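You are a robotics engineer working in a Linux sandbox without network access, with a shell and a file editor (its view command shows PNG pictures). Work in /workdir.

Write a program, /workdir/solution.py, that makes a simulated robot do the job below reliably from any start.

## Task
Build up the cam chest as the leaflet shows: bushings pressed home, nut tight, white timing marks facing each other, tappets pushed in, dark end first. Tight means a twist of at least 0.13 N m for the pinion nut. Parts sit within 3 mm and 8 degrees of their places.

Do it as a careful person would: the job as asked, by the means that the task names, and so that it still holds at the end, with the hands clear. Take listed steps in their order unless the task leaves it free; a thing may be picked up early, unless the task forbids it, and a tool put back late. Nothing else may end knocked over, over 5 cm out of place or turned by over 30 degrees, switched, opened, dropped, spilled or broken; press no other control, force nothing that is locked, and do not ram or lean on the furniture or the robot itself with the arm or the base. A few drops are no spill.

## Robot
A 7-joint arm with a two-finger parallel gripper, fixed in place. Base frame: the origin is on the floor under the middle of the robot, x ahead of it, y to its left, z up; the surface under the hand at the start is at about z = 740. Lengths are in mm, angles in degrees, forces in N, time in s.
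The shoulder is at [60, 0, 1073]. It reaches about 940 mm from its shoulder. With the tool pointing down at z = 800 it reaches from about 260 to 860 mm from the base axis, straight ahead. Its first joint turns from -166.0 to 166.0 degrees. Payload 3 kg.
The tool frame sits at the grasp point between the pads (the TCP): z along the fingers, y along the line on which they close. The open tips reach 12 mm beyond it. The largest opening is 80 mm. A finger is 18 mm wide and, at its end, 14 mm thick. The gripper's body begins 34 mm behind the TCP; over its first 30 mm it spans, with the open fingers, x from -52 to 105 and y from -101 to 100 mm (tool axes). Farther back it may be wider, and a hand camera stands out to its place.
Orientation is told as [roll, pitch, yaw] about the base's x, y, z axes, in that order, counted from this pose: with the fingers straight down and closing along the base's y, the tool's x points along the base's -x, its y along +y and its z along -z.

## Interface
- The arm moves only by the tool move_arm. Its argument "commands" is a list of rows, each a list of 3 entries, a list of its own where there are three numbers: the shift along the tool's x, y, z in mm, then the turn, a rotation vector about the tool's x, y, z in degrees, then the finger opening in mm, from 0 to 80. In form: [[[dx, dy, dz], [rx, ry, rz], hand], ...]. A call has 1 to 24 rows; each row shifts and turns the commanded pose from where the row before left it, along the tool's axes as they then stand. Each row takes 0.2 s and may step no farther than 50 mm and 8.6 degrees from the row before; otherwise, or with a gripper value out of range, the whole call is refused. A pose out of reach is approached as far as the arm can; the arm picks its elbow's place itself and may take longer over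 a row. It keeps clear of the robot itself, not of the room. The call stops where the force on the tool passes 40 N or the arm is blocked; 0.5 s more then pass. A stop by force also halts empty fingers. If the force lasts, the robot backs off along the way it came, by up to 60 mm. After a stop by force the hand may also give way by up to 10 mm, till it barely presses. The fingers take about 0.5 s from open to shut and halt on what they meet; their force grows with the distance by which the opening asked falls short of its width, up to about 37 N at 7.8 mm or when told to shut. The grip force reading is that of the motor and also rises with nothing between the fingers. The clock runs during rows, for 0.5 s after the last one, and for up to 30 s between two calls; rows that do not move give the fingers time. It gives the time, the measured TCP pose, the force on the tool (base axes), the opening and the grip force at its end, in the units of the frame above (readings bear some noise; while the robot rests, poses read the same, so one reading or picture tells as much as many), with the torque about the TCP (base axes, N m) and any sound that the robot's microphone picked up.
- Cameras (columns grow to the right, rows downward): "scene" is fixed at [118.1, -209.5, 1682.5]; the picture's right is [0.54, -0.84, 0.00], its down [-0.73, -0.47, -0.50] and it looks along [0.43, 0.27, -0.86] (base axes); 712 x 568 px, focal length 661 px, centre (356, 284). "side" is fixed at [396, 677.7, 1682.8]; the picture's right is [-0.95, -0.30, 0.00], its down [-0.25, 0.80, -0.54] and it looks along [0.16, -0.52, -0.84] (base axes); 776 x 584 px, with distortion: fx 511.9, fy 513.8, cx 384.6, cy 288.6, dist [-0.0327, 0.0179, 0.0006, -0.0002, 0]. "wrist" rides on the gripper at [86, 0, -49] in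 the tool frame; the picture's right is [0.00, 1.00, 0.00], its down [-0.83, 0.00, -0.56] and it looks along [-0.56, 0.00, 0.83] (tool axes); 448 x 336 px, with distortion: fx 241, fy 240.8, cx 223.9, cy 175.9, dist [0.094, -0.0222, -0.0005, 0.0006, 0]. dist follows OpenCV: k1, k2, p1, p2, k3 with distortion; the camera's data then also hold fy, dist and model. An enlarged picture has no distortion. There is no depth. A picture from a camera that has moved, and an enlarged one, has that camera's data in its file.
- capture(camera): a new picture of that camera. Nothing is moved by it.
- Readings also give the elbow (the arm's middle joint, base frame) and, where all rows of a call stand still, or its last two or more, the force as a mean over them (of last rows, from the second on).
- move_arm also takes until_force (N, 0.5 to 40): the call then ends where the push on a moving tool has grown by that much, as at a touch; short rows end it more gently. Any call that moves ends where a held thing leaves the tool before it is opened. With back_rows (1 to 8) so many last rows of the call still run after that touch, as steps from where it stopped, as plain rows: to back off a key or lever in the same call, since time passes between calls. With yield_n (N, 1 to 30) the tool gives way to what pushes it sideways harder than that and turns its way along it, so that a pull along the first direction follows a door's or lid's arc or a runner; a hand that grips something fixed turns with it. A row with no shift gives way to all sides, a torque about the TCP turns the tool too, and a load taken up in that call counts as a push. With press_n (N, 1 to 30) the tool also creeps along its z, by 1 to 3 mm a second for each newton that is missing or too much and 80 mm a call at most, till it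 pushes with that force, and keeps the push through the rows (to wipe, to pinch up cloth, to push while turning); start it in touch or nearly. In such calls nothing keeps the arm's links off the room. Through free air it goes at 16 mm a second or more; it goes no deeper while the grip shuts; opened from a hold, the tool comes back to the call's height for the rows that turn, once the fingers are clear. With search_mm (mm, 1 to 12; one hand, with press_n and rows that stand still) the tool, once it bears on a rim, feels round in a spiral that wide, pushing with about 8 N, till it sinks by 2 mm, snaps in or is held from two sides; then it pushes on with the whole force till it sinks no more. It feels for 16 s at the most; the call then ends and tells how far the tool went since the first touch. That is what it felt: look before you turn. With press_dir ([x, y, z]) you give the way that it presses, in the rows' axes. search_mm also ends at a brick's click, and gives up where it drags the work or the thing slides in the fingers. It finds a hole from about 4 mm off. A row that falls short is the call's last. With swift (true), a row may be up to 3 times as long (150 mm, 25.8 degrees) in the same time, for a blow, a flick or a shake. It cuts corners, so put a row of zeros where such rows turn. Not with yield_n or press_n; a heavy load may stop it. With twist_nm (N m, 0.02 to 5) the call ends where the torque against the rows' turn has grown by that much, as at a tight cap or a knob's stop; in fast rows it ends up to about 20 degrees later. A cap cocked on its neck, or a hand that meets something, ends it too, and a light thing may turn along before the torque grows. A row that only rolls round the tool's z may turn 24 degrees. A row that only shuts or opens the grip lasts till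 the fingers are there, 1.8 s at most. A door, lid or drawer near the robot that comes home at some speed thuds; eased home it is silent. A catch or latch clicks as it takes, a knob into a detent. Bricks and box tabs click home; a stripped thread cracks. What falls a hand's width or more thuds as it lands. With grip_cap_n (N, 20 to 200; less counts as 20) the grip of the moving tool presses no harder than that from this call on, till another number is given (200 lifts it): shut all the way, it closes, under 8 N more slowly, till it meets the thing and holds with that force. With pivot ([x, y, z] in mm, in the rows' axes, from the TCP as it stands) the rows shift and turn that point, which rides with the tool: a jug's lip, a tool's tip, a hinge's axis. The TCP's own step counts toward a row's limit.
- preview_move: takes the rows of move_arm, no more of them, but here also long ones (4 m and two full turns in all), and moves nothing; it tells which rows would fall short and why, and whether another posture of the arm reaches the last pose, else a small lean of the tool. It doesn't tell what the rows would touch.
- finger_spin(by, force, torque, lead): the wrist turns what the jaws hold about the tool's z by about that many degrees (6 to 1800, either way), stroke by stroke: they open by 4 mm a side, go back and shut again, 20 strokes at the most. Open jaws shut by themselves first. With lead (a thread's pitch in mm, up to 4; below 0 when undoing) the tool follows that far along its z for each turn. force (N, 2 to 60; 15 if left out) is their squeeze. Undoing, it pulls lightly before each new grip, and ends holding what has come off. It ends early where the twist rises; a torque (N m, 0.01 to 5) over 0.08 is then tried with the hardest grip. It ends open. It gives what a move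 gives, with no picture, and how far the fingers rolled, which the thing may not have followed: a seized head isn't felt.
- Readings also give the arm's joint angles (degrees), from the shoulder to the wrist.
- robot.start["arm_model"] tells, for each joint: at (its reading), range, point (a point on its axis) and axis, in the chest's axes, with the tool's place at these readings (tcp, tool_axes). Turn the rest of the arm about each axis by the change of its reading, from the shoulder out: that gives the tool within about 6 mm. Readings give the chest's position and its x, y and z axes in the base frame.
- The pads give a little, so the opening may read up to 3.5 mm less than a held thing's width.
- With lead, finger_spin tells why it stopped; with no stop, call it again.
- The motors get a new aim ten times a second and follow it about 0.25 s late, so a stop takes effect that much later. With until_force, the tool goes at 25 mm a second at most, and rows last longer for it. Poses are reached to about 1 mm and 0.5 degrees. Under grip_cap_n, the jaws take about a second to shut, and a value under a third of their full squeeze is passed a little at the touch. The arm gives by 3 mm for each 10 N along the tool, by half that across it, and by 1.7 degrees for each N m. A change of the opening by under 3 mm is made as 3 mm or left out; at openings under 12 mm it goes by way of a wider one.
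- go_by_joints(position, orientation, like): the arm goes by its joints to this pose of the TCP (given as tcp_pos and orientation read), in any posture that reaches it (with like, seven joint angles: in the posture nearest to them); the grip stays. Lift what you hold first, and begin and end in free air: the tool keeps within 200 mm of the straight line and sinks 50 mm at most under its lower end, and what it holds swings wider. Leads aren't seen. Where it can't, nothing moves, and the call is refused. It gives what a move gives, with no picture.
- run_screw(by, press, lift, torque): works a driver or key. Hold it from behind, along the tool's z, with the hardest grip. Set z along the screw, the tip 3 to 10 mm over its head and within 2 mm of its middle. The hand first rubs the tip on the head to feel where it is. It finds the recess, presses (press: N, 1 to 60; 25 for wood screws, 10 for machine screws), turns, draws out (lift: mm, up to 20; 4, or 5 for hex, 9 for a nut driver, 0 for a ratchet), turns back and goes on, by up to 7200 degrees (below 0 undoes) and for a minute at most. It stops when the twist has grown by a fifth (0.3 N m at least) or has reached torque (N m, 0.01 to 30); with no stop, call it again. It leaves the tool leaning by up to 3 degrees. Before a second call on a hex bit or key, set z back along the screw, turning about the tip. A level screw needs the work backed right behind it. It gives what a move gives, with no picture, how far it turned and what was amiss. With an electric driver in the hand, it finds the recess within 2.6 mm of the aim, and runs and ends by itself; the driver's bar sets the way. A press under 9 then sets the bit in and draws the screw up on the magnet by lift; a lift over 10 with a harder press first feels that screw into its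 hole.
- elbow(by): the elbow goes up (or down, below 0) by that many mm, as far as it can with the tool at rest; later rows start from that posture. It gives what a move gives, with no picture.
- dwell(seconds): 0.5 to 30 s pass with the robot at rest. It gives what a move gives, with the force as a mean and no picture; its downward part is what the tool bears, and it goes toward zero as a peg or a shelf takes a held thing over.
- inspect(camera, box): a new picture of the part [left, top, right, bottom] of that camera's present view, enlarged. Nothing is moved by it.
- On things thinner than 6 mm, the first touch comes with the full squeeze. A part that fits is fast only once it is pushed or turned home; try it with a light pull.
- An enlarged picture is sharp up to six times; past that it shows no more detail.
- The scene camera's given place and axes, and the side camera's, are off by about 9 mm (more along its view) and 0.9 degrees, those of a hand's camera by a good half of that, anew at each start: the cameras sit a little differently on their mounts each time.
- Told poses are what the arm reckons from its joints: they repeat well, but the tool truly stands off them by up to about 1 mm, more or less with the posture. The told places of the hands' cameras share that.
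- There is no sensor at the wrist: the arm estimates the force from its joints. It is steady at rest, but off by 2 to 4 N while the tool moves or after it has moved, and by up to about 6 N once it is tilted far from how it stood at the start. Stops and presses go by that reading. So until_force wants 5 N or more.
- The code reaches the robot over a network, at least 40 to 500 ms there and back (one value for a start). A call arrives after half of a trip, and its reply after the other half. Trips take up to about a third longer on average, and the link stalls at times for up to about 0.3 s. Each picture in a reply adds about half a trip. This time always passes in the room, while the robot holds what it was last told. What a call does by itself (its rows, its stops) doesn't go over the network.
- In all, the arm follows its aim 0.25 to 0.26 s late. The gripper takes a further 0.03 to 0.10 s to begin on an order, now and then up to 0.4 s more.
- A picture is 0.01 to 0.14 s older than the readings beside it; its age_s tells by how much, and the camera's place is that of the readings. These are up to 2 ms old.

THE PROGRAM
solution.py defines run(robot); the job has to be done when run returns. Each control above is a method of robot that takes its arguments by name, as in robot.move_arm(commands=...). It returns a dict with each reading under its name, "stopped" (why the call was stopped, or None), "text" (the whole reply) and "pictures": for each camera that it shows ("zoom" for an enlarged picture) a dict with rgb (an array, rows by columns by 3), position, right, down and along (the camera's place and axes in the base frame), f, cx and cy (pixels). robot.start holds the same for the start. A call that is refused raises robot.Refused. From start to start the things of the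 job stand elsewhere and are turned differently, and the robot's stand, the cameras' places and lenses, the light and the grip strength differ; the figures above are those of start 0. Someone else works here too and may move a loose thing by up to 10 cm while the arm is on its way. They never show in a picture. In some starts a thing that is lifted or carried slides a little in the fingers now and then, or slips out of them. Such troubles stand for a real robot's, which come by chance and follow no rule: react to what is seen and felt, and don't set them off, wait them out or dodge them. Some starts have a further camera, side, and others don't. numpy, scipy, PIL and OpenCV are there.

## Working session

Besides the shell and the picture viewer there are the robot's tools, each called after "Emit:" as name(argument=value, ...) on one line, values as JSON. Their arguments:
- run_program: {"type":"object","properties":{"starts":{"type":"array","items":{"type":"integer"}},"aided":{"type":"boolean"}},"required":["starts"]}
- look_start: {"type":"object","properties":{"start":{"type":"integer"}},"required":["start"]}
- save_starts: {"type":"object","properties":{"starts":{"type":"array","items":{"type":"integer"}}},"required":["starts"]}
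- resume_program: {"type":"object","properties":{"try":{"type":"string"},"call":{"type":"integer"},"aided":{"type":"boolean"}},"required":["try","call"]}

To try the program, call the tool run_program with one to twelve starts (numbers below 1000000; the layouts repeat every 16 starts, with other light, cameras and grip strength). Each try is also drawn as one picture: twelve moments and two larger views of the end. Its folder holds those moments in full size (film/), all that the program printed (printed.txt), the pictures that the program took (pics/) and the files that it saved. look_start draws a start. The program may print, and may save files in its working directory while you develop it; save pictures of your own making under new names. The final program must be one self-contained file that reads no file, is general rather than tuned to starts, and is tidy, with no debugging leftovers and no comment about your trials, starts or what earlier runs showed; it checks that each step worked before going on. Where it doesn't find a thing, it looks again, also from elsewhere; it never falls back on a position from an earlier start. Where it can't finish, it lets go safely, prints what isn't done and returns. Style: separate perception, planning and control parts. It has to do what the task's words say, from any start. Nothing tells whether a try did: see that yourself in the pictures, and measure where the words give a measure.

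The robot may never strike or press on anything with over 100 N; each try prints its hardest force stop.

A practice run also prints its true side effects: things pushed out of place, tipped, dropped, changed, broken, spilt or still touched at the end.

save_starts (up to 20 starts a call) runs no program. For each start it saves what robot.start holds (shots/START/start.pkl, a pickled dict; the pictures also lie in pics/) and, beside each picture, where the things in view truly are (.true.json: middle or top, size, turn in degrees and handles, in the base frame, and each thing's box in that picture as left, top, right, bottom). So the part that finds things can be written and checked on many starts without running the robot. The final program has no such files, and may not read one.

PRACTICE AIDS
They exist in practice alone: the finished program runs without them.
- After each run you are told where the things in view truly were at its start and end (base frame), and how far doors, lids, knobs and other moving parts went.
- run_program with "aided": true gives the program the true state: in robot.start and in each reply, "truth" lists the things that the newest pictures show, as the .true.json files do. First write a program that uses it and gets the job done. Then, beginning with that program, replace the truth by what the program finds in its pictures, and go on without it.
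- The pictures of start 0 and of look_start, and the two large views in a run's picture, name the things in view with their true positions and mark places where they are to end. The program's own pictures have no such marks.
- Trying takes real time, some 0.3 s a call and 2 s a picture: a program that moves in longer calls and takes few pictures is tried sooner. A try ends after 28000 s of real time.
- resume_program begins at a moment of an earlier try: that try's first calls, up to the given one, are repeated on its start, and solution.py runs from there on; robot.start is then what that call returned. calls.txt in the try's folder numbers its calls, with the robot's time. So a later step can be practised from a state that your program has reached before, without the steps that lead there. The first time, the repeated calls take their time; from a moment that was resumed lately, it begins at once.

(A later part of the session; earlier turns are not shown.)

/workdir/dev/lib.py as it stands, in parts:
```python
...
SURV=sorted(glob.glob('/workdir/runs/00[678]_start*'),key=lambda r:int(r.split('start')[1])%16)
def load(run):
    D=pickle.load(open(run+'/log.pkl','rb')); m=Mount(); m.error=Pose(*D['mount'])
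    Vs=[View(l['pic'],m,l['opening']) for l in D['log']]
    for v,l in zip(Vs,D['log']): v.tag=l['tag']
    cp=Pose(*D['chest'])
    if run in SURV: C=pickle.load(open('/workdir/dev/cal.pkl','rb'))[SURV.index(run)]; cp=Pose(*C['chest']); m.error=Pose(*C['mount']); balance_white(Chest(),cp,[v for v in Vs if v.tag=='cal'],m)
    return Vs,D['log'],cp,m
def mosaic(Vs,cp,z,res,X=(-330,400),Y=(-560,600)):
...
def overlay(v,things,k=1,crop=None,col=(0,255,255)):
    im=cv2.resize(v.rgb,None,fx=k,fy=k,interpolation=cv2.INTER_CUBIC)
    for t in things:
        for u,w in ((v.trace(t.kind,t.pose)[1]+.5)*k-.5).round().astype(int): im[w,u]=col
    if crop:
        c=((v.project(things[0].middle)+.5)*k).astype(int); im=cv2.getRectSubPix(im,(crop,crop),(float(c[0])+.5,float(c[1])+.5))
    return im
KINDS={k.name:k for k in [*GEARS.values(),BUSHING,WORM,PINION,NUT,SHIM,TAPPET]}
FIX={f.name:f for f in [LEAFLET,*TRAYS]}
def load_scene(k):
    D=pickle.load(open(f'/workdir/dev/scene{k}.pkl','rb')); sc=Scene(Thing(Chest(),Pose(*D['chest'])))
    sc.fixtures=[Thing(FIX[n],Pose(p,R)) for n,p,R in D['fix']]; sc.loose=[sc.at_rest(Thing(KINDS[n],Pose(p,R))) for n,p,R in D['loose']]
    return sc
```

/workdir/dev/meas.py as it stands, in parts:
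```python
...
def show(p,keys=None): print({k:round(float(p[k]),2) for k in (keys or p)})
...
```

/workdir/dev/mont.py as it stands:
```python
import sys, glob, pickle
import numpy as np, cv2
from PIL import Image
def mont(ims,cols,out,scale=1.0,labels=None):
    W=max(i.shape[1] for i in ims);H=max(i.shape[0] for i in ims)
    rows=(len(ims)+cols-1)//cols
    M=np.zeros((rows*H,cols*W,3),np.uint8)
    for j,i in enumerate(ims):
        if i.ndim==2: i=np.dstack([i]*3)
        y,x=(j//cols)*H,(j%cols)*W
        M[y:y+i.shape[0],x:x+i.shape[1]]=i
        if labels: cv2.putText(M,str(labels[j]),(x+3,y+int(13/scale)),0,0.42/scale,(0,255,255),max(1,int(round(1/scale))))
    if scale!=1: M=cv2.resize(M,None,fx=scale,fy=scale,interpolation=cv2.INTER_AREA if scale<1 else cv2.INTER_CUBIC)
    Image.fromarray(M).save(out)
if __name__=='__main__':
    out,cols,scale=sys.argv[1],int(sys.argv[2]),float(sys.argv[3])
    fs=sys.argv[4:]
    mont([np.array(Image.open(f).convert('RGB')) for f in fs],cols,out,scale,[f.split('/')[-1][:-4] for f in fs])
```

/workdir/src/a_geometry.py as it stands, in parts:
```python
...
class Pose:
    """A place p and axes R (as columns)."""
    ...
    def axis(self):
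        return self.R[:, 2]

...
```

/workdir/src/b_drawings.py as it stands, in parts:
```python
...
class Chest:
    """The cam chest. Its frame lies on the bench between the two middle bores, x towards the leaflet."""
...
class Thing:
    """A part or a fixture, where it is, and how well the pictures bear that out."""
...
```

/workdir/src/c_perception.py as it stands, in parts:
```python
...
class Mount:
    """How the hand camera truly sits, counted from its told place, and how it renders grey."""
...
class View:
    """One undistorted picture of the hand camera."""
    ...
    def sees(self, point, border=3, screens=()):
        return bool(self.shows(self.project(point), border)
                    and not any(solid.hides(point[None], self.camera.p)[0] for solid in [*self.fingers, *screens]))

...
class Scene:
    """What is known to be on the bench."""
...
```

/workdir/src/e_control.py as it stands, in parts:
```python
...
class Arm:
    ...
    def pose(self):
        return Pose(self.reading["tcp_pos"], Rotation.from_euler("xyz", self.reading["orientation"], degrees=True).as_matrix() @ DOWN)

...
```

```bash
cd /workdir/runs/010_start1; grep -v "^    #" out.txt | cut -c1-250 | grep -v "refit" | head -120
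```

```text
  stock [19] 56 19s yell(-24,468,36 t0 0.67) red (214,323,36 t0 0.58) gree(-91,31,36 t0 0.61) blue(-216,370,36 t0 0.64) bush(-113,239,10 t0 0.67) bush(87,368,18 t0 0.62) bush(-148,294,9 t0 0.59) bush(93,442,10 t0 0.57) worm(143,-60,15 t0 0.64) nut(-1
STEP red bushing cpu 45
  plan bush(-113,239,10 t0 0.67) 1s ('bushing', 'picktilt 0', 'lean 0', 'final')
  inhand bushing 77 d [-0.13  0.02 -0.14] [ 0.   0.5 -0. ] sup 0.55
  inhand bushing 78 d [-0.12  0.09  0.37] [ 0.  -0.1 -0. ] sup 0.57
left 0.05317918019496315
pressed [ 0.72  0.6  -0.58]
SEEN red bushing [-0.25  0.23 -0.14] [-0.  0.  0.] 0.7653001432604237
STEP yellow bushing cpu 46
  plan bush(-148,294,9 t0 0.59) 0s ('bushing', 'picktilt 0', 'lean 0', 'final')
  inhand bushing 83 d [-0.05  0.03  0.61] [ 0.   0.1 -0. ] sup 0.64
  inhand bushing 84 d [-0.08  0.07 -0.1 ] [-0.  -0.5 -0. ] sup 0.56
left -0.11159526951735625
pressed [-0.07  0.67 -0.78]
SEEN yellow bushing [ 0.37 -0.05 -0.13] [-0.  0.  0.] 0.7042734880121786
STEP green bushing cpu 47
  plan bush(87,368,18 t0 0.62) 0s ('bushing', 'picktilt 0', 'lean 0', 'final')
  inhand bushing 89 d [-0.11 -0.   -0.63] [ 0.   0.5 -0. ] sup 0.51
  inhand bushing 90 d [-0.13  0.01  0.29] [ 0.   0.2 -0. ] sup 0.55
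left 0.6801208673349828
pressed [ 0.13 -0.13 -0.58]
SEEN green bushing [-0.55 -0.29 -0.04] [-0.  0.  0.] 0.6572431261644238
STEP blue bushing cpu 48
  plan bush(93,442,10 t0 0.57) 0s ('bushing', 'picktilt 0', 'lean 0', 'final')
  inhand bushing 95 d [-0.11  0.07  0.04] [-0.1  0.4  0. ] sup 0.56
  inhand bushing 96 d [-0.09  0.01 -0.29] [-0.1 -0.2  0. ] sup 0.66
left 0.36063018402930486
pressed [ 0.91  0.12 -0.88]
SEEN blue bushing [-0.29 -0.21 -0.06] [-0.  0.  0.] 0.6985333919455454
STEP worm cpu 49
  plan worm(143,-60,15 t0 0.64) 0s ('worm', 'picktilt 0', 'lean 0', 'final')
  inhand worm 101 d [-0.13  0.02 -0.27] [-0.   0.2  0. ] sup 0.73
  inhand worm 102 d [-0.08  0.04  0.27] [ 0.   0.1 -0. ] sup 0.67
left 0.6040264384269972
SEEN worm [-0.11 -0.4  -0.03] [-0.  0. -0.] 0.7882306879950527
STEP pinion cpu 49
  plan pini(224,-298,5 t0 0.50) 2s ('pinion', 'picktilt 4', 'lean -5', ('stage', array([-190.,  230.,    0.]), 0))
  inhand pinion 107 d [-0.02  0.06 -0.26] [ 0.1 -0.   0.5] sup 0.57
  inhand pinion 108 d [-0.    0.09  0.81] [0.1 0.2 1.8] sup 0.44
  stock [109] 3 0s pini(-189,230,4 t0 0.56) | doubt
  plan pini(-189,230,4 t0 0.56) 0s ('pinion', 'picktilt 0', 'lean 0', 'final')
  inhand pinion 114 d [ 0.01 -0.07  0.35] [-0.1  0.4 -0.5] sup 0.53
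  inhand pinion 115 d [-0.03  0.13 -0.98] [0.1 0.1 2.2] sup 0.50
left 1.0300591483380157
SEEN pinion [ 0.15 -0.09  0.01] [-0.    0.    1.77] 0.5897928846590786
STEP nut cpu 53
  plan nut(-166,-100,5 t0 0.64) 0s ('nut', 'picktilt 0', 'lean 0', 'final')
  inhand nut 120 d [ 0.01 -0.    0.81] [ 0.  -0.6 -1. ] sup 0.47
  inhand nut 121 d [ 0.02 -0.02 -0.23] [-0.  -0.4 -1.3] sup 0.51
left [-0.45  0.08 12.32]
left [ 0.15 -0.12 10.82]
left [-0.05 -0.12  5.92]
left [ 0.05 -0.42  5.92]
SEEN nut [-0.2   0.09 -0.02] [-0.    0.   -1.88] 0.8707648468474832
STEP yellow cam gear cpu 53
  plan yell(-24,468,36 t0 0.67) 0s ('yellow cam gear', 'picktilt 0', 'lean 0', 'final')
  inhand yellow cam gear 129 d [-0.04  0.05  0.23] [-0.1 -0.2  0. ] sup 0.67
  inhand yellow cam gear 130 d [-0.02  0.09 -0.16] [0.  0.4 0.2] sup 0.56
left 0.42443536882827665
SEEN yellow cam gear [ 0.43 -0.51 -0.53] [-0.    0.    0.36] 0.6181602849907704
STEP red cam gear cpu 54
  plan red (214,323,36 t0 0.58) 1s ('red cam gear', 'picktilt 19', 'lean 20', 'final')
  inhand red cam gear 135 d [-0.03  0.03 -0.12] [-40.5  -0.9 108.2] sup 0.60
  inhand red cam gear 136 d [-0.08 -0.04 -0.58] [-6.1 -0.5 16.2] sup 0.60
left 0.6656186164496154
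SEEN red cam gear [ 0.13 -0.18 -0.58] [ -0.     0.   132.52] 0.6133269765486262
STEP green cam gear cpu 56
  plan gree(-91,31,36 t0 0.61) 0s ('green cam gear', 'picktilt 0', 'lean 0', 'final')
  inhand green cam gear 141 d [-0.09  0.11 -0.02] [  0.    0.3 158.3] sup 0.54
  inhand green cam gear 142 d [-0.05  0.04  0.03] [ 0.1  0.2 -0.8] sup 0.65
left 8.181244710512381
SEEN green cam gear [-0.01  0.33 -0.57] [  0.     0.   162.54] 0.6471626079940074
STEP blue cam gear cpu 56
  plan blue(-216,370,36 t0 0.64) 0s ('blue cam gear', 'picktilt 0', 'lean 0', 'final')
  inhand blue cam gear 147 d [-0.11  0.01 -0.11] [  0.7  -0.1 -93.8] sup 0.55
  inhand blue cam gear 148 d [-0.08  0.13 -0.2 ] [-0.3  0.2 16.3] sup 0.44
left -0.38644303395188656
SEEN blue cam gear [ 0.17  0.3  -0.54] [ -0.    -0.   -77.53] 0.659231707681202
STEP red shim cpu 57
  plan shim(-8,-221,17 t0 0.65) 0s ('shim', 'picktilt 0', 'lean 0', 'final')
  inhand shim 153 d [-0.02 -0.01 -0.13] [ 0.   0.7 -0. ] sup 0.72
  inhand shim 154 d [-0.01  0.01  0.03] [ 0.  -0.1 -0. ] sup 0.76
left 29.186749532418887
SEEN red shim [-0.18 -0.37 -0.  ] [-0.  0.  0.] 0.08246419553047031
STEP yellow shim cpu 58
  plan shim(-16,-266,17 t0 0.66) 0s ('shim', 'picktilt 0', 'lean 0', 'final')
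the shim isn't where it was
  stock [158] 3 0s | doubt
  stock [161] 12 1s | doubt
  stock [173] 56 2s | doubt shim(111,-480,26 t23 0.21)
  stock [229] 3 1s | doubt
  plan shim(-25,-312,16 t0 0.65) 0s ('shim', 'picktilt 0', 'lean 0', 'final')
the shim isn't where it was
  stock [233] 3 0s | doubt
  stock [236] 12 1s | doubt
  stock [248] 56 2s | doubt shim(111,-480,26 t22 0.21)
  stock [304] 3 1s | doubt
  plan shim(-33,-357,16 t0 0.67) 0s ('shim', 'picktilt 0', 'lean 0', 'final')
the shim isn't where it was
  stock [308] 3 0s | doubt
  stock [311] 12 1s | doubt
  stock [323] 56 3s | doubt shim(111,-480,27 t23 0.23)
  stock [379] 3 1s | doubt
  stock [382] 56 3s | doubt
Traceback (most recent call last):
  File "solution.py", line 1721, in run
    try: _run(robot); print('FINISHED')
         ~~~~^^^^^^^
  File "solution.py", line 1667, in run
    do_step(step, scout, fitter)
    ~~~~~~~^^^^^^^^^^^^^^^^^^^^^
  File "solution.py", line 1715, in do_step
    print('STEP',step.name,'cpu %.0f'%time.process_time()); return _do(step,*a)
                                                                   ~~~^^^^^^^^^
  File "solution.py", line 1646, in do_step
    raise Mishap(f"no {step.kind.name} can be {'reached' if parts else 'found'}")
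<run_path>.Mishap: no shim can be found
real 969 cpu 94 clock 980
```

View /workdir/runs/010_start1/film.png

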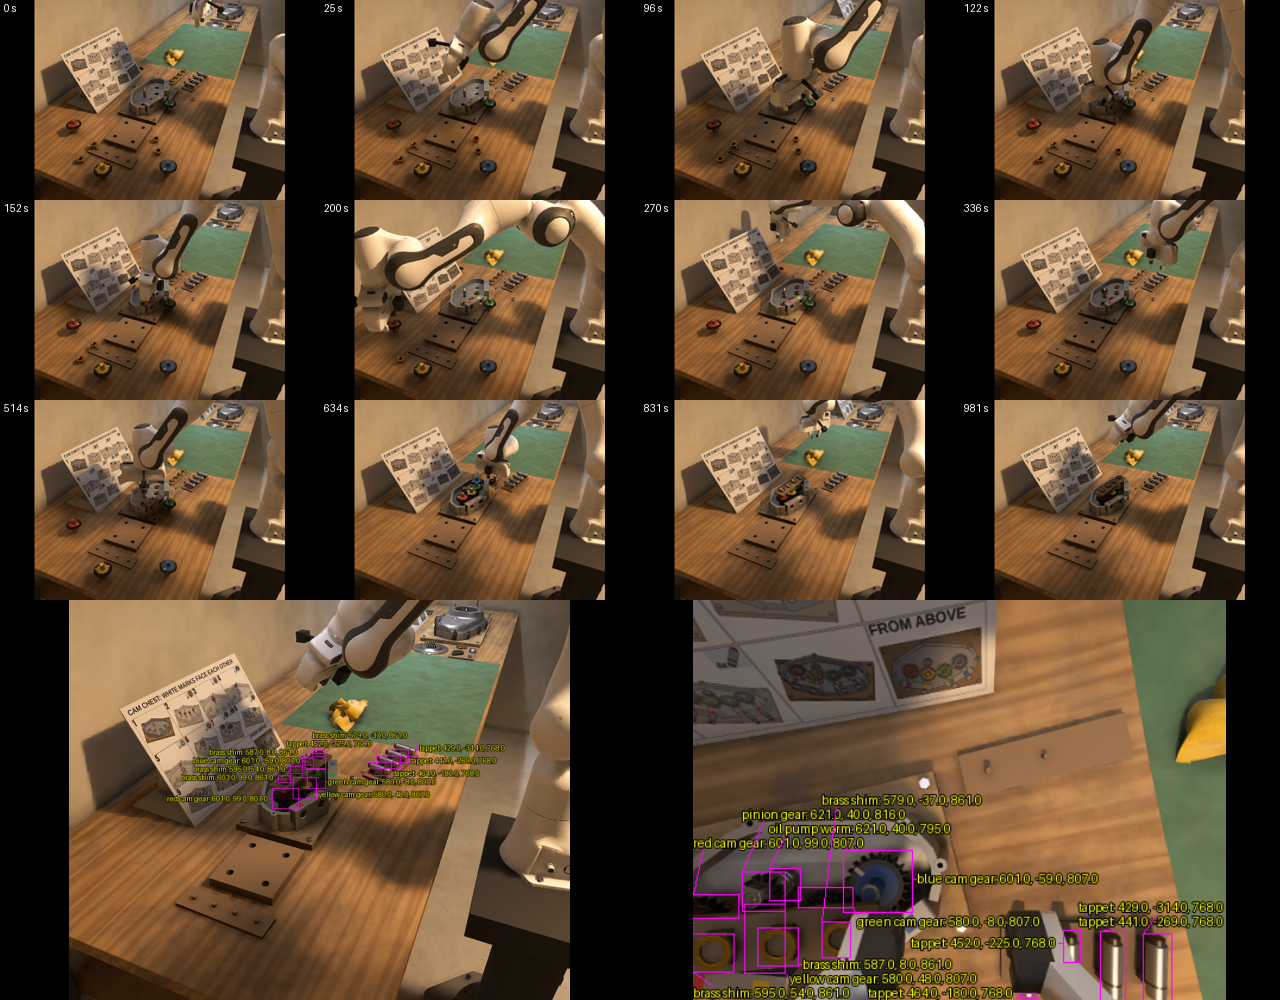

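```bash
cd /workdir/runs/010_start1; awk '/STEP red bushing/,/STEP yellow bushing/' out.txt | cut -c1-230; awk '/STEP nut/,/STEP yellow cam/' out.txt | tail -14 | cut -c1-520;  awk '/STEP red shim/,/STEP yellow shim/' out.txt | head -14| cut -c1-200; ls ov | tr '\n' ' ' | tail -c 900; cd ov; python3 /workdir/dev/mont.py /tmp/v.png 3 0.8 126* 130* 135* 141* 147* 149* 151* 152* 153*
```

```text
STEP red bushing cpu 45
  plan bush(-113,239,10 t0 0.67) 1s ('bushing', 'picktilt 0', 'lean 0', 'final')
    #97 96s pick/travel  [466.2 259.5 939.9] F [0.3, -0.1, 0.1] op 79.9 0.0 
    #98 97s pick/set_opening  [466.4 259.3 939.8] F [0.2, -0.3, 0.1] op 33.5 0.0  mean force=[0.21, -0.22, 0.15] joints allow a turn about the tool's z of=[60.0, -250.0]
  refit bushing [75] d [-0.42 -0.24 -0.09] [-0.  0. -0.] sup 0.80
    #100 99s pick  [466.4 260.3 794.2] F [0.0, -0.5, 0.4] op 33.5 0.1  joints allow a turn about the tool's z of=[110.0, -300.0]
  refit bushing [76] d [ 0.1  -0.62 -0.09] [ 0.  0. -0.] sup 0.65
  refit bushing [75, 76] d [-0.53 -0.3   0.29] [0. 0. 0.] sup 0.73
    #102 101s pick/feel {'until_force': 7} [465.6 259.6 772. ] F [0.1, 0.0, 0.1] op 33.5 0.0  joints allow a turn about the tool's z of=[110.0, -300.0]
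    #103 102s pick/feel {'until_force': 7} [466.2 258.9 765.7] F [-0.3, 0.2, -0.2] op 33.5 0.1  joints allow a turn about the tool's z of=[110.0, -300.0]
    #104 104s pick/set_opening  [466.2 259.  765.9] F [-0.3, 0.1, -0.2] op 24.6 29.8  mean force=[-0.31, 0.16, -0.23] joints allow a turn about the tool's z of=[110.0, -300.0]
    #105 105s pick  [465.5 258.9 787.2] F [0.0, 0.1, 0.4] op 24.6 30.5  joints allow a turn about the tool's z of=[110.0, -300.0]
    #106 106s pick/rise  [465.2 259.4 941. ] F [-0.9, -0.2, -0.6] op 24.6 30.4  joints allow a turn about the tool's z of=[60.0, -250.0]
  inhand bushing 77 d [-0.13  0.02 -0.14] [ 0.   0.5 -0. ] sup 0.55
    #108 108s slide_in/offer/carry/travel  [601.9  98.6 940.3] F [-0.5, -0.5, 0.0] op 24.6 29.7 
  inhand bushing 78 d [-0.12  0.09  0.37] [ 0.  -0.1 -0. ] sup 0.57
    #110 110s fit/slide_in/offer  [601.5 100.2 821.2] F [-0.9, 0.9, -1.1] op 24.6 30.1  joints allow a turn about the tool's z of=[120.0, -290.0]
    #111 111s fit/slide_in/offer  [602.1  98.5 812.4] F [0.3, 0.9, 1.1] op 24.6 29.7  joints allow a turn about the tool's z of=[120.0, -290.0]
    #112 112s fit/slide_in/offer  [601.3  99.6 809. ] F [0.2, -0.5, 1.1] op 24.6 30.3  joints allow a turn about the tool's z of=[120.0, -290.0]
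    #113 114s fit/slide_in/feel {'until_force': 8} [601.6  99.4 794.8] F [-2.0, -1.2, 5.3] op 24.5 30.1  joints allow a turn about the tool's z of=[120.0, -290.0]
left 0.05317918019496315
    #115 115s fit/slide_in/release/set_opening  [601.8  99.  793.8] F [0.4, -0.3, 0.4] op 33.5 0.1  mean force=[0.32, -0.44, 0.85] joints allow a turn about the tool's z of=[120.0, -290.0]
    #116 116s fit/slide_in/release  [601.6  99.1 816. ] F [0.1, -0.2, -1.3] op 33.5 0.0  joints allow a turn about the tool's z of=[120.0, -290.0]
    #117 117s fit/press_bushing/set_opening  [601.6  99.1 815.9] F [0.1, -0.3, -1.2] op 12.5 0.0  mean force=[0.15, -0.25, -1.13] joints allow a turn about the tool's z of=[120.0, -290.0]
    #118 118s fit/press_bushing  [602.3  99.4 803.2] F [-0.1, -0.1, 0.5] op 12.5 0.1  joints allow a turn about the tool's z of=[120.0, -290.0]
    #119 122s fit/press_bushing/feel {'until_force': 30} [602.3 100.1 800.8] F [-0.7, -0.6, 3.0] op 12.5 0.1  joints allow a turn about the tool's z of=[120.0, -290.0] heard=snap stopped in row 17=the force on the tool changed by 
pressed [ 0.72  0.6  -0.58]
    #120 124s fit/rise  [602.2 100.1 940. ] F [-1.0, -0.7, 0.0] op 12.5 0.0  joints allow a turn about the tool's z of=[80.0, -250.0]
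    #121 125s fit/set_opening  [602.4  99.3 939.7] F [-1.6, -0.5, -0.4] op 60.1 0.2  mean force=[-1.68, -0.69, -0.14] joints allow a turn about the tool's z of=[80.0, -250.0]
  refit bushing [80] d [-0.25  0.23 -0.14] [-0.  0.  0.] sup 0.77
SEEN red bushing [-0.25  0.23 -0.14] [-0.  0.  0.] 0.7653001432604237
STEP yellow bushing cpu 46
left [-0.45  0.08 12.32]
    #290 414s fit/screw_nut {'by': 1800, 'torque': 0.2, 'lead': 1.25} [621.6  40.8 847.1] F [0.2, 0.5, 0.1] op 27.4 0.0  mean force=[-0.03, 0.27, 0.27] fingers rolled=1160.0 strokes=7
left [ 0.15 -0.12 10.82]
    #292 484s fit/screw_nut {'by': 1800, 'torque': 0.2, 'lead': 1.25} [621.4  40.8 842.2] F [0.9, 0.2, -0.8] op 26.5 0.1  mean force=[0.35, 0.07, -0.48] fingers rolled=1080.0 strokes=7
left [-0.05 -0.12  5.92]
    #294 514s fit/screw_nut {'by': 1800, 'torque': 0.2, 'lead': 1.25} [621.5  40.5 842.2] F [-0.7, -0.9, 0.7] op 27.2 0.1  mean force=[-0.64, -0.76, 0.7] fingers rolled=135.0 strokes=4
left [ 0.05 -0.42  5.92]
    #296 515s fit/screw_nut/release/set_opening  [621.5  40.5 842.2] F [-0.6, -0.8, 0.6] op 24.1 0.0  mean force=[-0.63, -0.91, 0.67] joints allow a turn about the tool's z of=[90.0, -310.0]
    #297 516s fit/screw_nut/release  [620.9  40.9 863.9] F [0.0, 0.6, 0.5] op 24.1 0.1  joints allow a turn about the tool's z of=[90.0, -310.0]
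    #298 517s fit/rise  [620.9  40.5 940.1] F [-0.6, 0.2, 0.0] op 24.1 0.0  joints allow a turn about the tool's z of=[90.0, -280.0]
    #299 518s fit/set_opening  [621.1  40.5 940.3] F [-0.4, 0.4, 0.5] op 60.1 0.1  mean force=[-0.36, 0.43, 0.49] joints allow a turn about the tool's z of=[90.0, -280.0]
  refit nut [126] d [-0.2   0.09 -0.02] [-0.   0.  -1.9] sup 0.87
SEEN nut [-0.2   0.09 -0.02] [-0.    0.   -1.88] 0.8707648468474832
STEP yellow cam gear cpu 53
STEP red shim cpu 57
  plan shim(-8,-221,17 t0 0.65) 0s ('shim', 'picktilt 0', 'lean 0', 'final')
    #393 630s pick/travel  [ 572.1 -202.1  940.9] F [-0.3, 0.4, -0.4] op 59.6 0.0 
    #394 630s pick/set_opening  [ 572.1 -202.   940.8] F [-0.2, 0.3, -0.4] op 34.7 0.1  mean force=[-0.25, 0.39, -0.38] joints allow a turn about the tool's z of=[220.0, -110.0]
  refit shim [151] d [-0.   -0.03 -0.11] [ 0. -0. -0.] sup 0.87
    #396 632s pick  [ 572.2 -201.7  793.2] F [0.4, -0.3, -0.3] op 34.7 0.0  joints allow a turn about the tool's z of=[260.0, -150.0]
  refit shim [152] d [-0.28  0.17 -0.03] [-0. -0.  0.] sup 0.78
  refit shim [151, 152] d [-0.09 -0.05  0.06] [-0.  0. -0.] sup 0.79
    #398 634s pick/feel {'until_force': 7} [ 571.7 -201.3  773.2] F [-1.0, 0.1, 1.3] op 34.7 0.0  joints allow a turn about the tool's z of=[260.0, -150.0]
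    #399 636s pick/feel {'until_force': 7} [ 572.1 -202.2  765.6] F [-0.9, 0.2, -0.7] op 34.7 0.0  joints allow a turn about the tool's z of=[260.0, -150.0]
    #400 636s pick/set_opening  [ 572.3 -202.   765.7] F [-0.6, 0.6, 0.2] op 25.2 29.5  mean force=[-0.85, 0.46, -0.18] joints allow a turn about the tool's z of=[260.0, -150.0]
    #401 638s pick  [ 572.3 -201.3  787.1] F [-0.2, -0.6, -1.9] op 25.2 30.4  joints allow a turn about the tool's z of=[260.0, -150.0]
    #402 640s pick/rise  [ 571.8 -201.6  940.5] F [-0.7, -0.6, -1.3] op 25.2 29.5  joints allow a turn about the tool's z of=[220.0, -110.0]
  inhand shim 153 d [-0.02 -0.01 -0.13] [ 0.   0.7 -0. ] sup 0.72
g 076_refit.jpg 077_hand.jpg 078_hand.jpg 080_refit.jpg 081_refit.jpg 082_refit.jpg 083_hand.jpg 084_hand.jpg 086_refit.jpg 087_refit.jpg 088_refit.jpg 089_hand.jpg 090_hand.jpg 092_refit.jpg 093_refit.jpg 094_refit.jpg 095_hand.jpg 096_hand.jpg 098_refit.jpg 099_refit.jpg 100_refit.jpg 101_hand.jpg 102_hand.jpg 104_refit.jpg 105_refit.jpg 106_refit.jpg 107_hand.jpg 108_hand.jpg 112_refit.jpg 113_refit.jpg 114_hand.jpg 115_hand.jpg 117_refit.jpg 118_refit.jpg 119_refit.jpg 120_hand.jpg 121_hand.jpg 126_refit.jpg 127_refit.jpg 128_refit.jpg 129_hand.jpg 130_hand.jpg 132_refit.jpg 133_refit.jpg 134_refit.jpg 135_hand.jpg 136_hand.jpg 138_refit.jpg 139_refit.jpg 140_refit.jpg 141_hand.jpg 142_hand.jpg 144_refit.jpg 145_refit.jpg 146_refit.jpg 147_hand.jpg 148_hand.jpg 150_refit.jpg 151_refit.jpg 152_refit.jpg 153_hand.jpg 154_hand.jpg 156_refit.jpg 157_refit.jpg 232_refit.jpg 307_refit.jpg Traceback (most recent call last):
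  File "/workdir/dev/mont.py", line 18, in <module>
    mont([np.array(Image.open(f).convert('RGB')) for f in fs],cols,out,scale,[f.split('/')[-1][:-4] for f in fs])
                   ~~~~~~~~~~^^^
    fp = builtins.open(filename, "rb")
FileNotFoundError: [Errno 2] No such file or directory: '149*'
```

View /tmp/v.png

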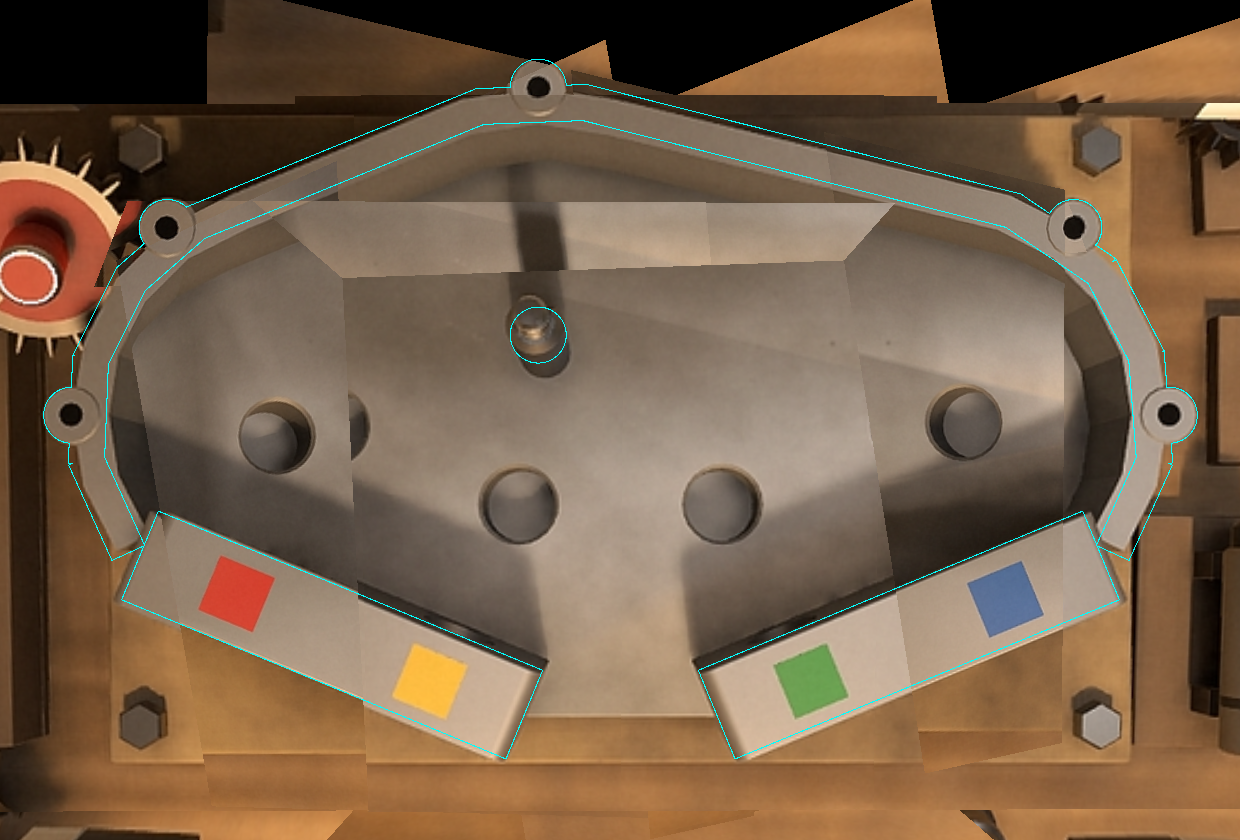

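```bash
cd /workdir/runs/010_start1; grep -E "heard|stopped" out.txt | sed 's/joints allow[^]]*]//' | cut -c1-260; cat >> /workdir/dev/lib.py <<'E'
def load_run(run):
    D=pickle.load(open(glob.glob(f'/workdir/runs/{run}*')[0]+'/log.pkl','rb')); m=Mount(); m.error=Pose(*D['mount']); m.white=D['white']; Vs=[]
    for i,l in enumerate(D['log']):
        p,R=l['told']; v=View(dict(rgb=cv2.imdecode(l['jpg'],1),position=p,right=R[:,0],down=R[:,1],along=R[:,2],f=l['f'],cx=l['centre'][0]+.5,cy=l['centre'][1]+.5),m,l['opening']); v.n=i; v.tool=Pose(l['p'],l['R']); Vs.append(v)
    return Vs,D['ev']
def th(t): return Thing({**KINDS,**FIX}[t[0]],Pose(t[1],t[2]),t[3])
def scn(D):
    sc=Scene(Thing(Chest(),Pose(*D['chest']))); sc.fixtures,sc.loose,sc.fitted=([th(t) for t in D[k]] for k in('fix','loose','fitted')); return sc
E
cat > /workdir/dev/show.py <<'E'
from lib import *
Vs,E=load_run(sys.argv[1]); ids=[int(x) for x in sys.argv[2:]]
mont([Vs[i].rgb for i in ids],min(4,len(ids)),'/tmp/v.png',.9 if len(ids)>3 else 1.2,[str(i) for i in ids])
E
cd /workdir/dev; python3 show.py 010 122 123 124 126 130 135 141 147 150 151 152 153
```

```text
    #119 122s fit/press_bushing/feel {'until_force': 30} [602.3 100.1 800.8] F [-0.7, -0.6, 3.0] op 12.5 0.1   heard=snap stopped in row 17=the force on the tool changed by as much as was asked; the commanded pose now lies on the row's line, as far along as th
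    #145 156s fit/press_bushing/feel {'until_force': 30} [580.2  48.7 800.6] F [-0.8, 0.1, 2.0] op 12.5 0.1   heard=snap stopped in row 16=the force on the tool changed by as much as was asked; the commanded pose now lies on the row's line, as far along as the
    #165 184s fit/slide_in/feel {'until_force': 8} [579.8  -7.7 794.9] F [0.7, 0.0, 0.8] op 24.5 29.7   stopped in row 6=the force on the tool changed by as much as was asked; the commanded pose now lies on the row's line, as far along as the tool got
    #171 192s fit/press_bushing/feel {'until_force': 30} [580.4  -7.8 800.8] F [-1.0, 0.7, 1.2] op 11.5 0.2   heard=snap stopped in row 16=the force on the tool changed by as much as was asked; the commanded pose now lies on the row's line, as far along as the
    #191 220s fit/slide_in/feel {'until_force': 8} [601.3 -59.3 793.9] F [-0.5, 0.6, 0.9] op 24.2 30.1   stopped in row 6=the force on the tool changed by as much as was asked; the commanded pose now lies on the row's line, as far along as the tool got
    #197 228s fit/press_bushing/feel {'until_force': 30} [602.5 -59.  800.5] F [-1.2, -0.4, 4.5] op 12.2 0.0   heard=snap stopped in row 16=the force on the tool changed by as much as was asked; the commanded pose now lies on the row's line, as far along as th
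    #288 354s fit/screw_nut/feel {'until_force': 6} [621.   41.  848.6] F [-0.5, 0.4, 0.7] op 16.5 29.7   stopped in row 8=the force on the tool changed by as much as was asked; the commanded pose now lies on the row's line, as far along as the tool got
    #363 593s fit/slide_in/feel {'until_force': 8} [580.4  -8.5 846.5] F [-0.5, -1.4, -0.5] op 15.7 30.2   stopped in row 8=the force on the tool changed by as much as was asked; the commanded pose now lies on the row's line, as far along as the tool got
    #409 648s fit/slide_in/feel {'until_force': 8} [603.2  98.6 865. ] F [-1.2, -1.3, 4.0] op 25.3 30.1   stopped in row 3=the force on the tool changed by as much as was asked; the commanded pose now lies on the row's line, as far along as the tool got
```

View /tmp/v.png

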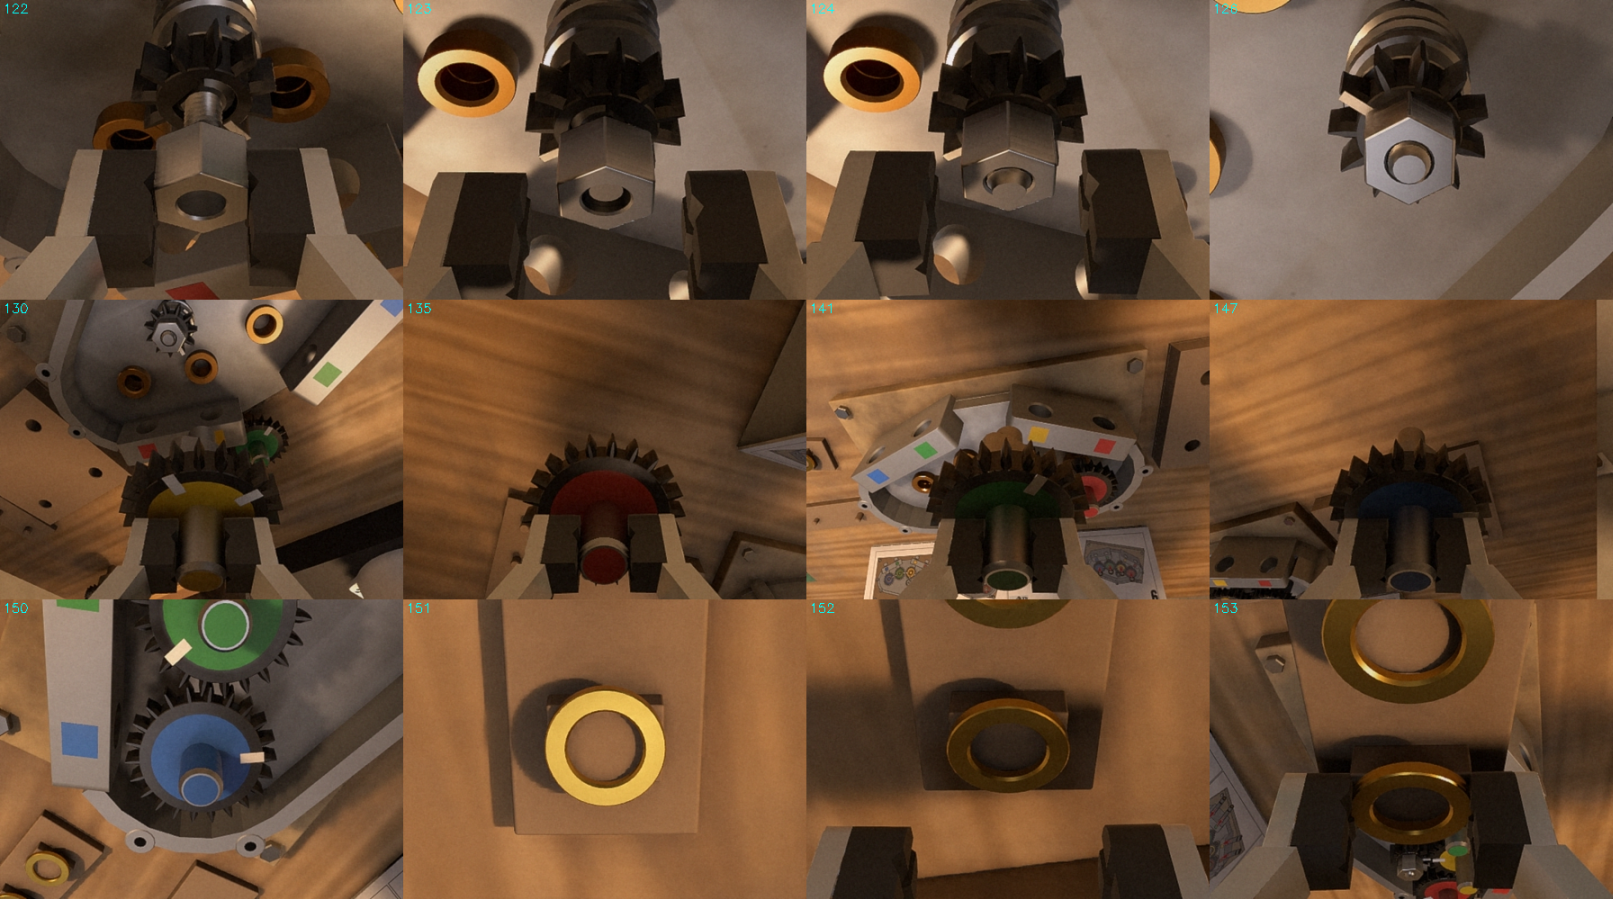

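```bash
cd /workdir
cd dev; cat > v4.py <<'E'
from lib import *
Vs,E=load_run('010'); sc=scn([e for e in E if e['ev']=='refit'][0]['scene']); T=sc.fixtures[2].pose
a=[mosaic([Vs[i]],T,16,.12,(-25,25),(44,94)) for i in (151,152)]
if a[0].max()==0: a=[mosaic([Vs[i]],T,16,.12,(-25,25),(-94,-44)) for i in (151,152)]
for im in a:
    for x in (-13,13,-8,8): im[int((25-x)/.12),::6]=255; im[::6,int((25-x)/.12)]=255
Vs,L,cp,m=load(SURV[11]); S=[v for v in Vs if v.tag=='survey']
a.append(mosaic(S,cp,12,.72,(-20,280),(-300,0)))
Vs,L,cp,m=load(SURV[15]); S=[v for v in Vs if v.tag=='survey']; sc=load_scene(15); p=[p for p in sc.loose if p.pose.axis[2]<-.9][0]
b=[overlay(v,[p],4,250) for v in S if v.sees(p.middle)][:5]; b=np.hstack(b); a=np.hstack(a); out=np.zeros((a.shape[0]+250,a.shape[1],3),np.uint8); out[:len(a)]=a; out[len(a):,:b.shape[1]]=b
cv2.imwrite('/tmp/v.png',out[...,::-1])
E
OMP_NUM_THREADS=1 timeout 200 python3 v4.py
```

```text
(no output)
```

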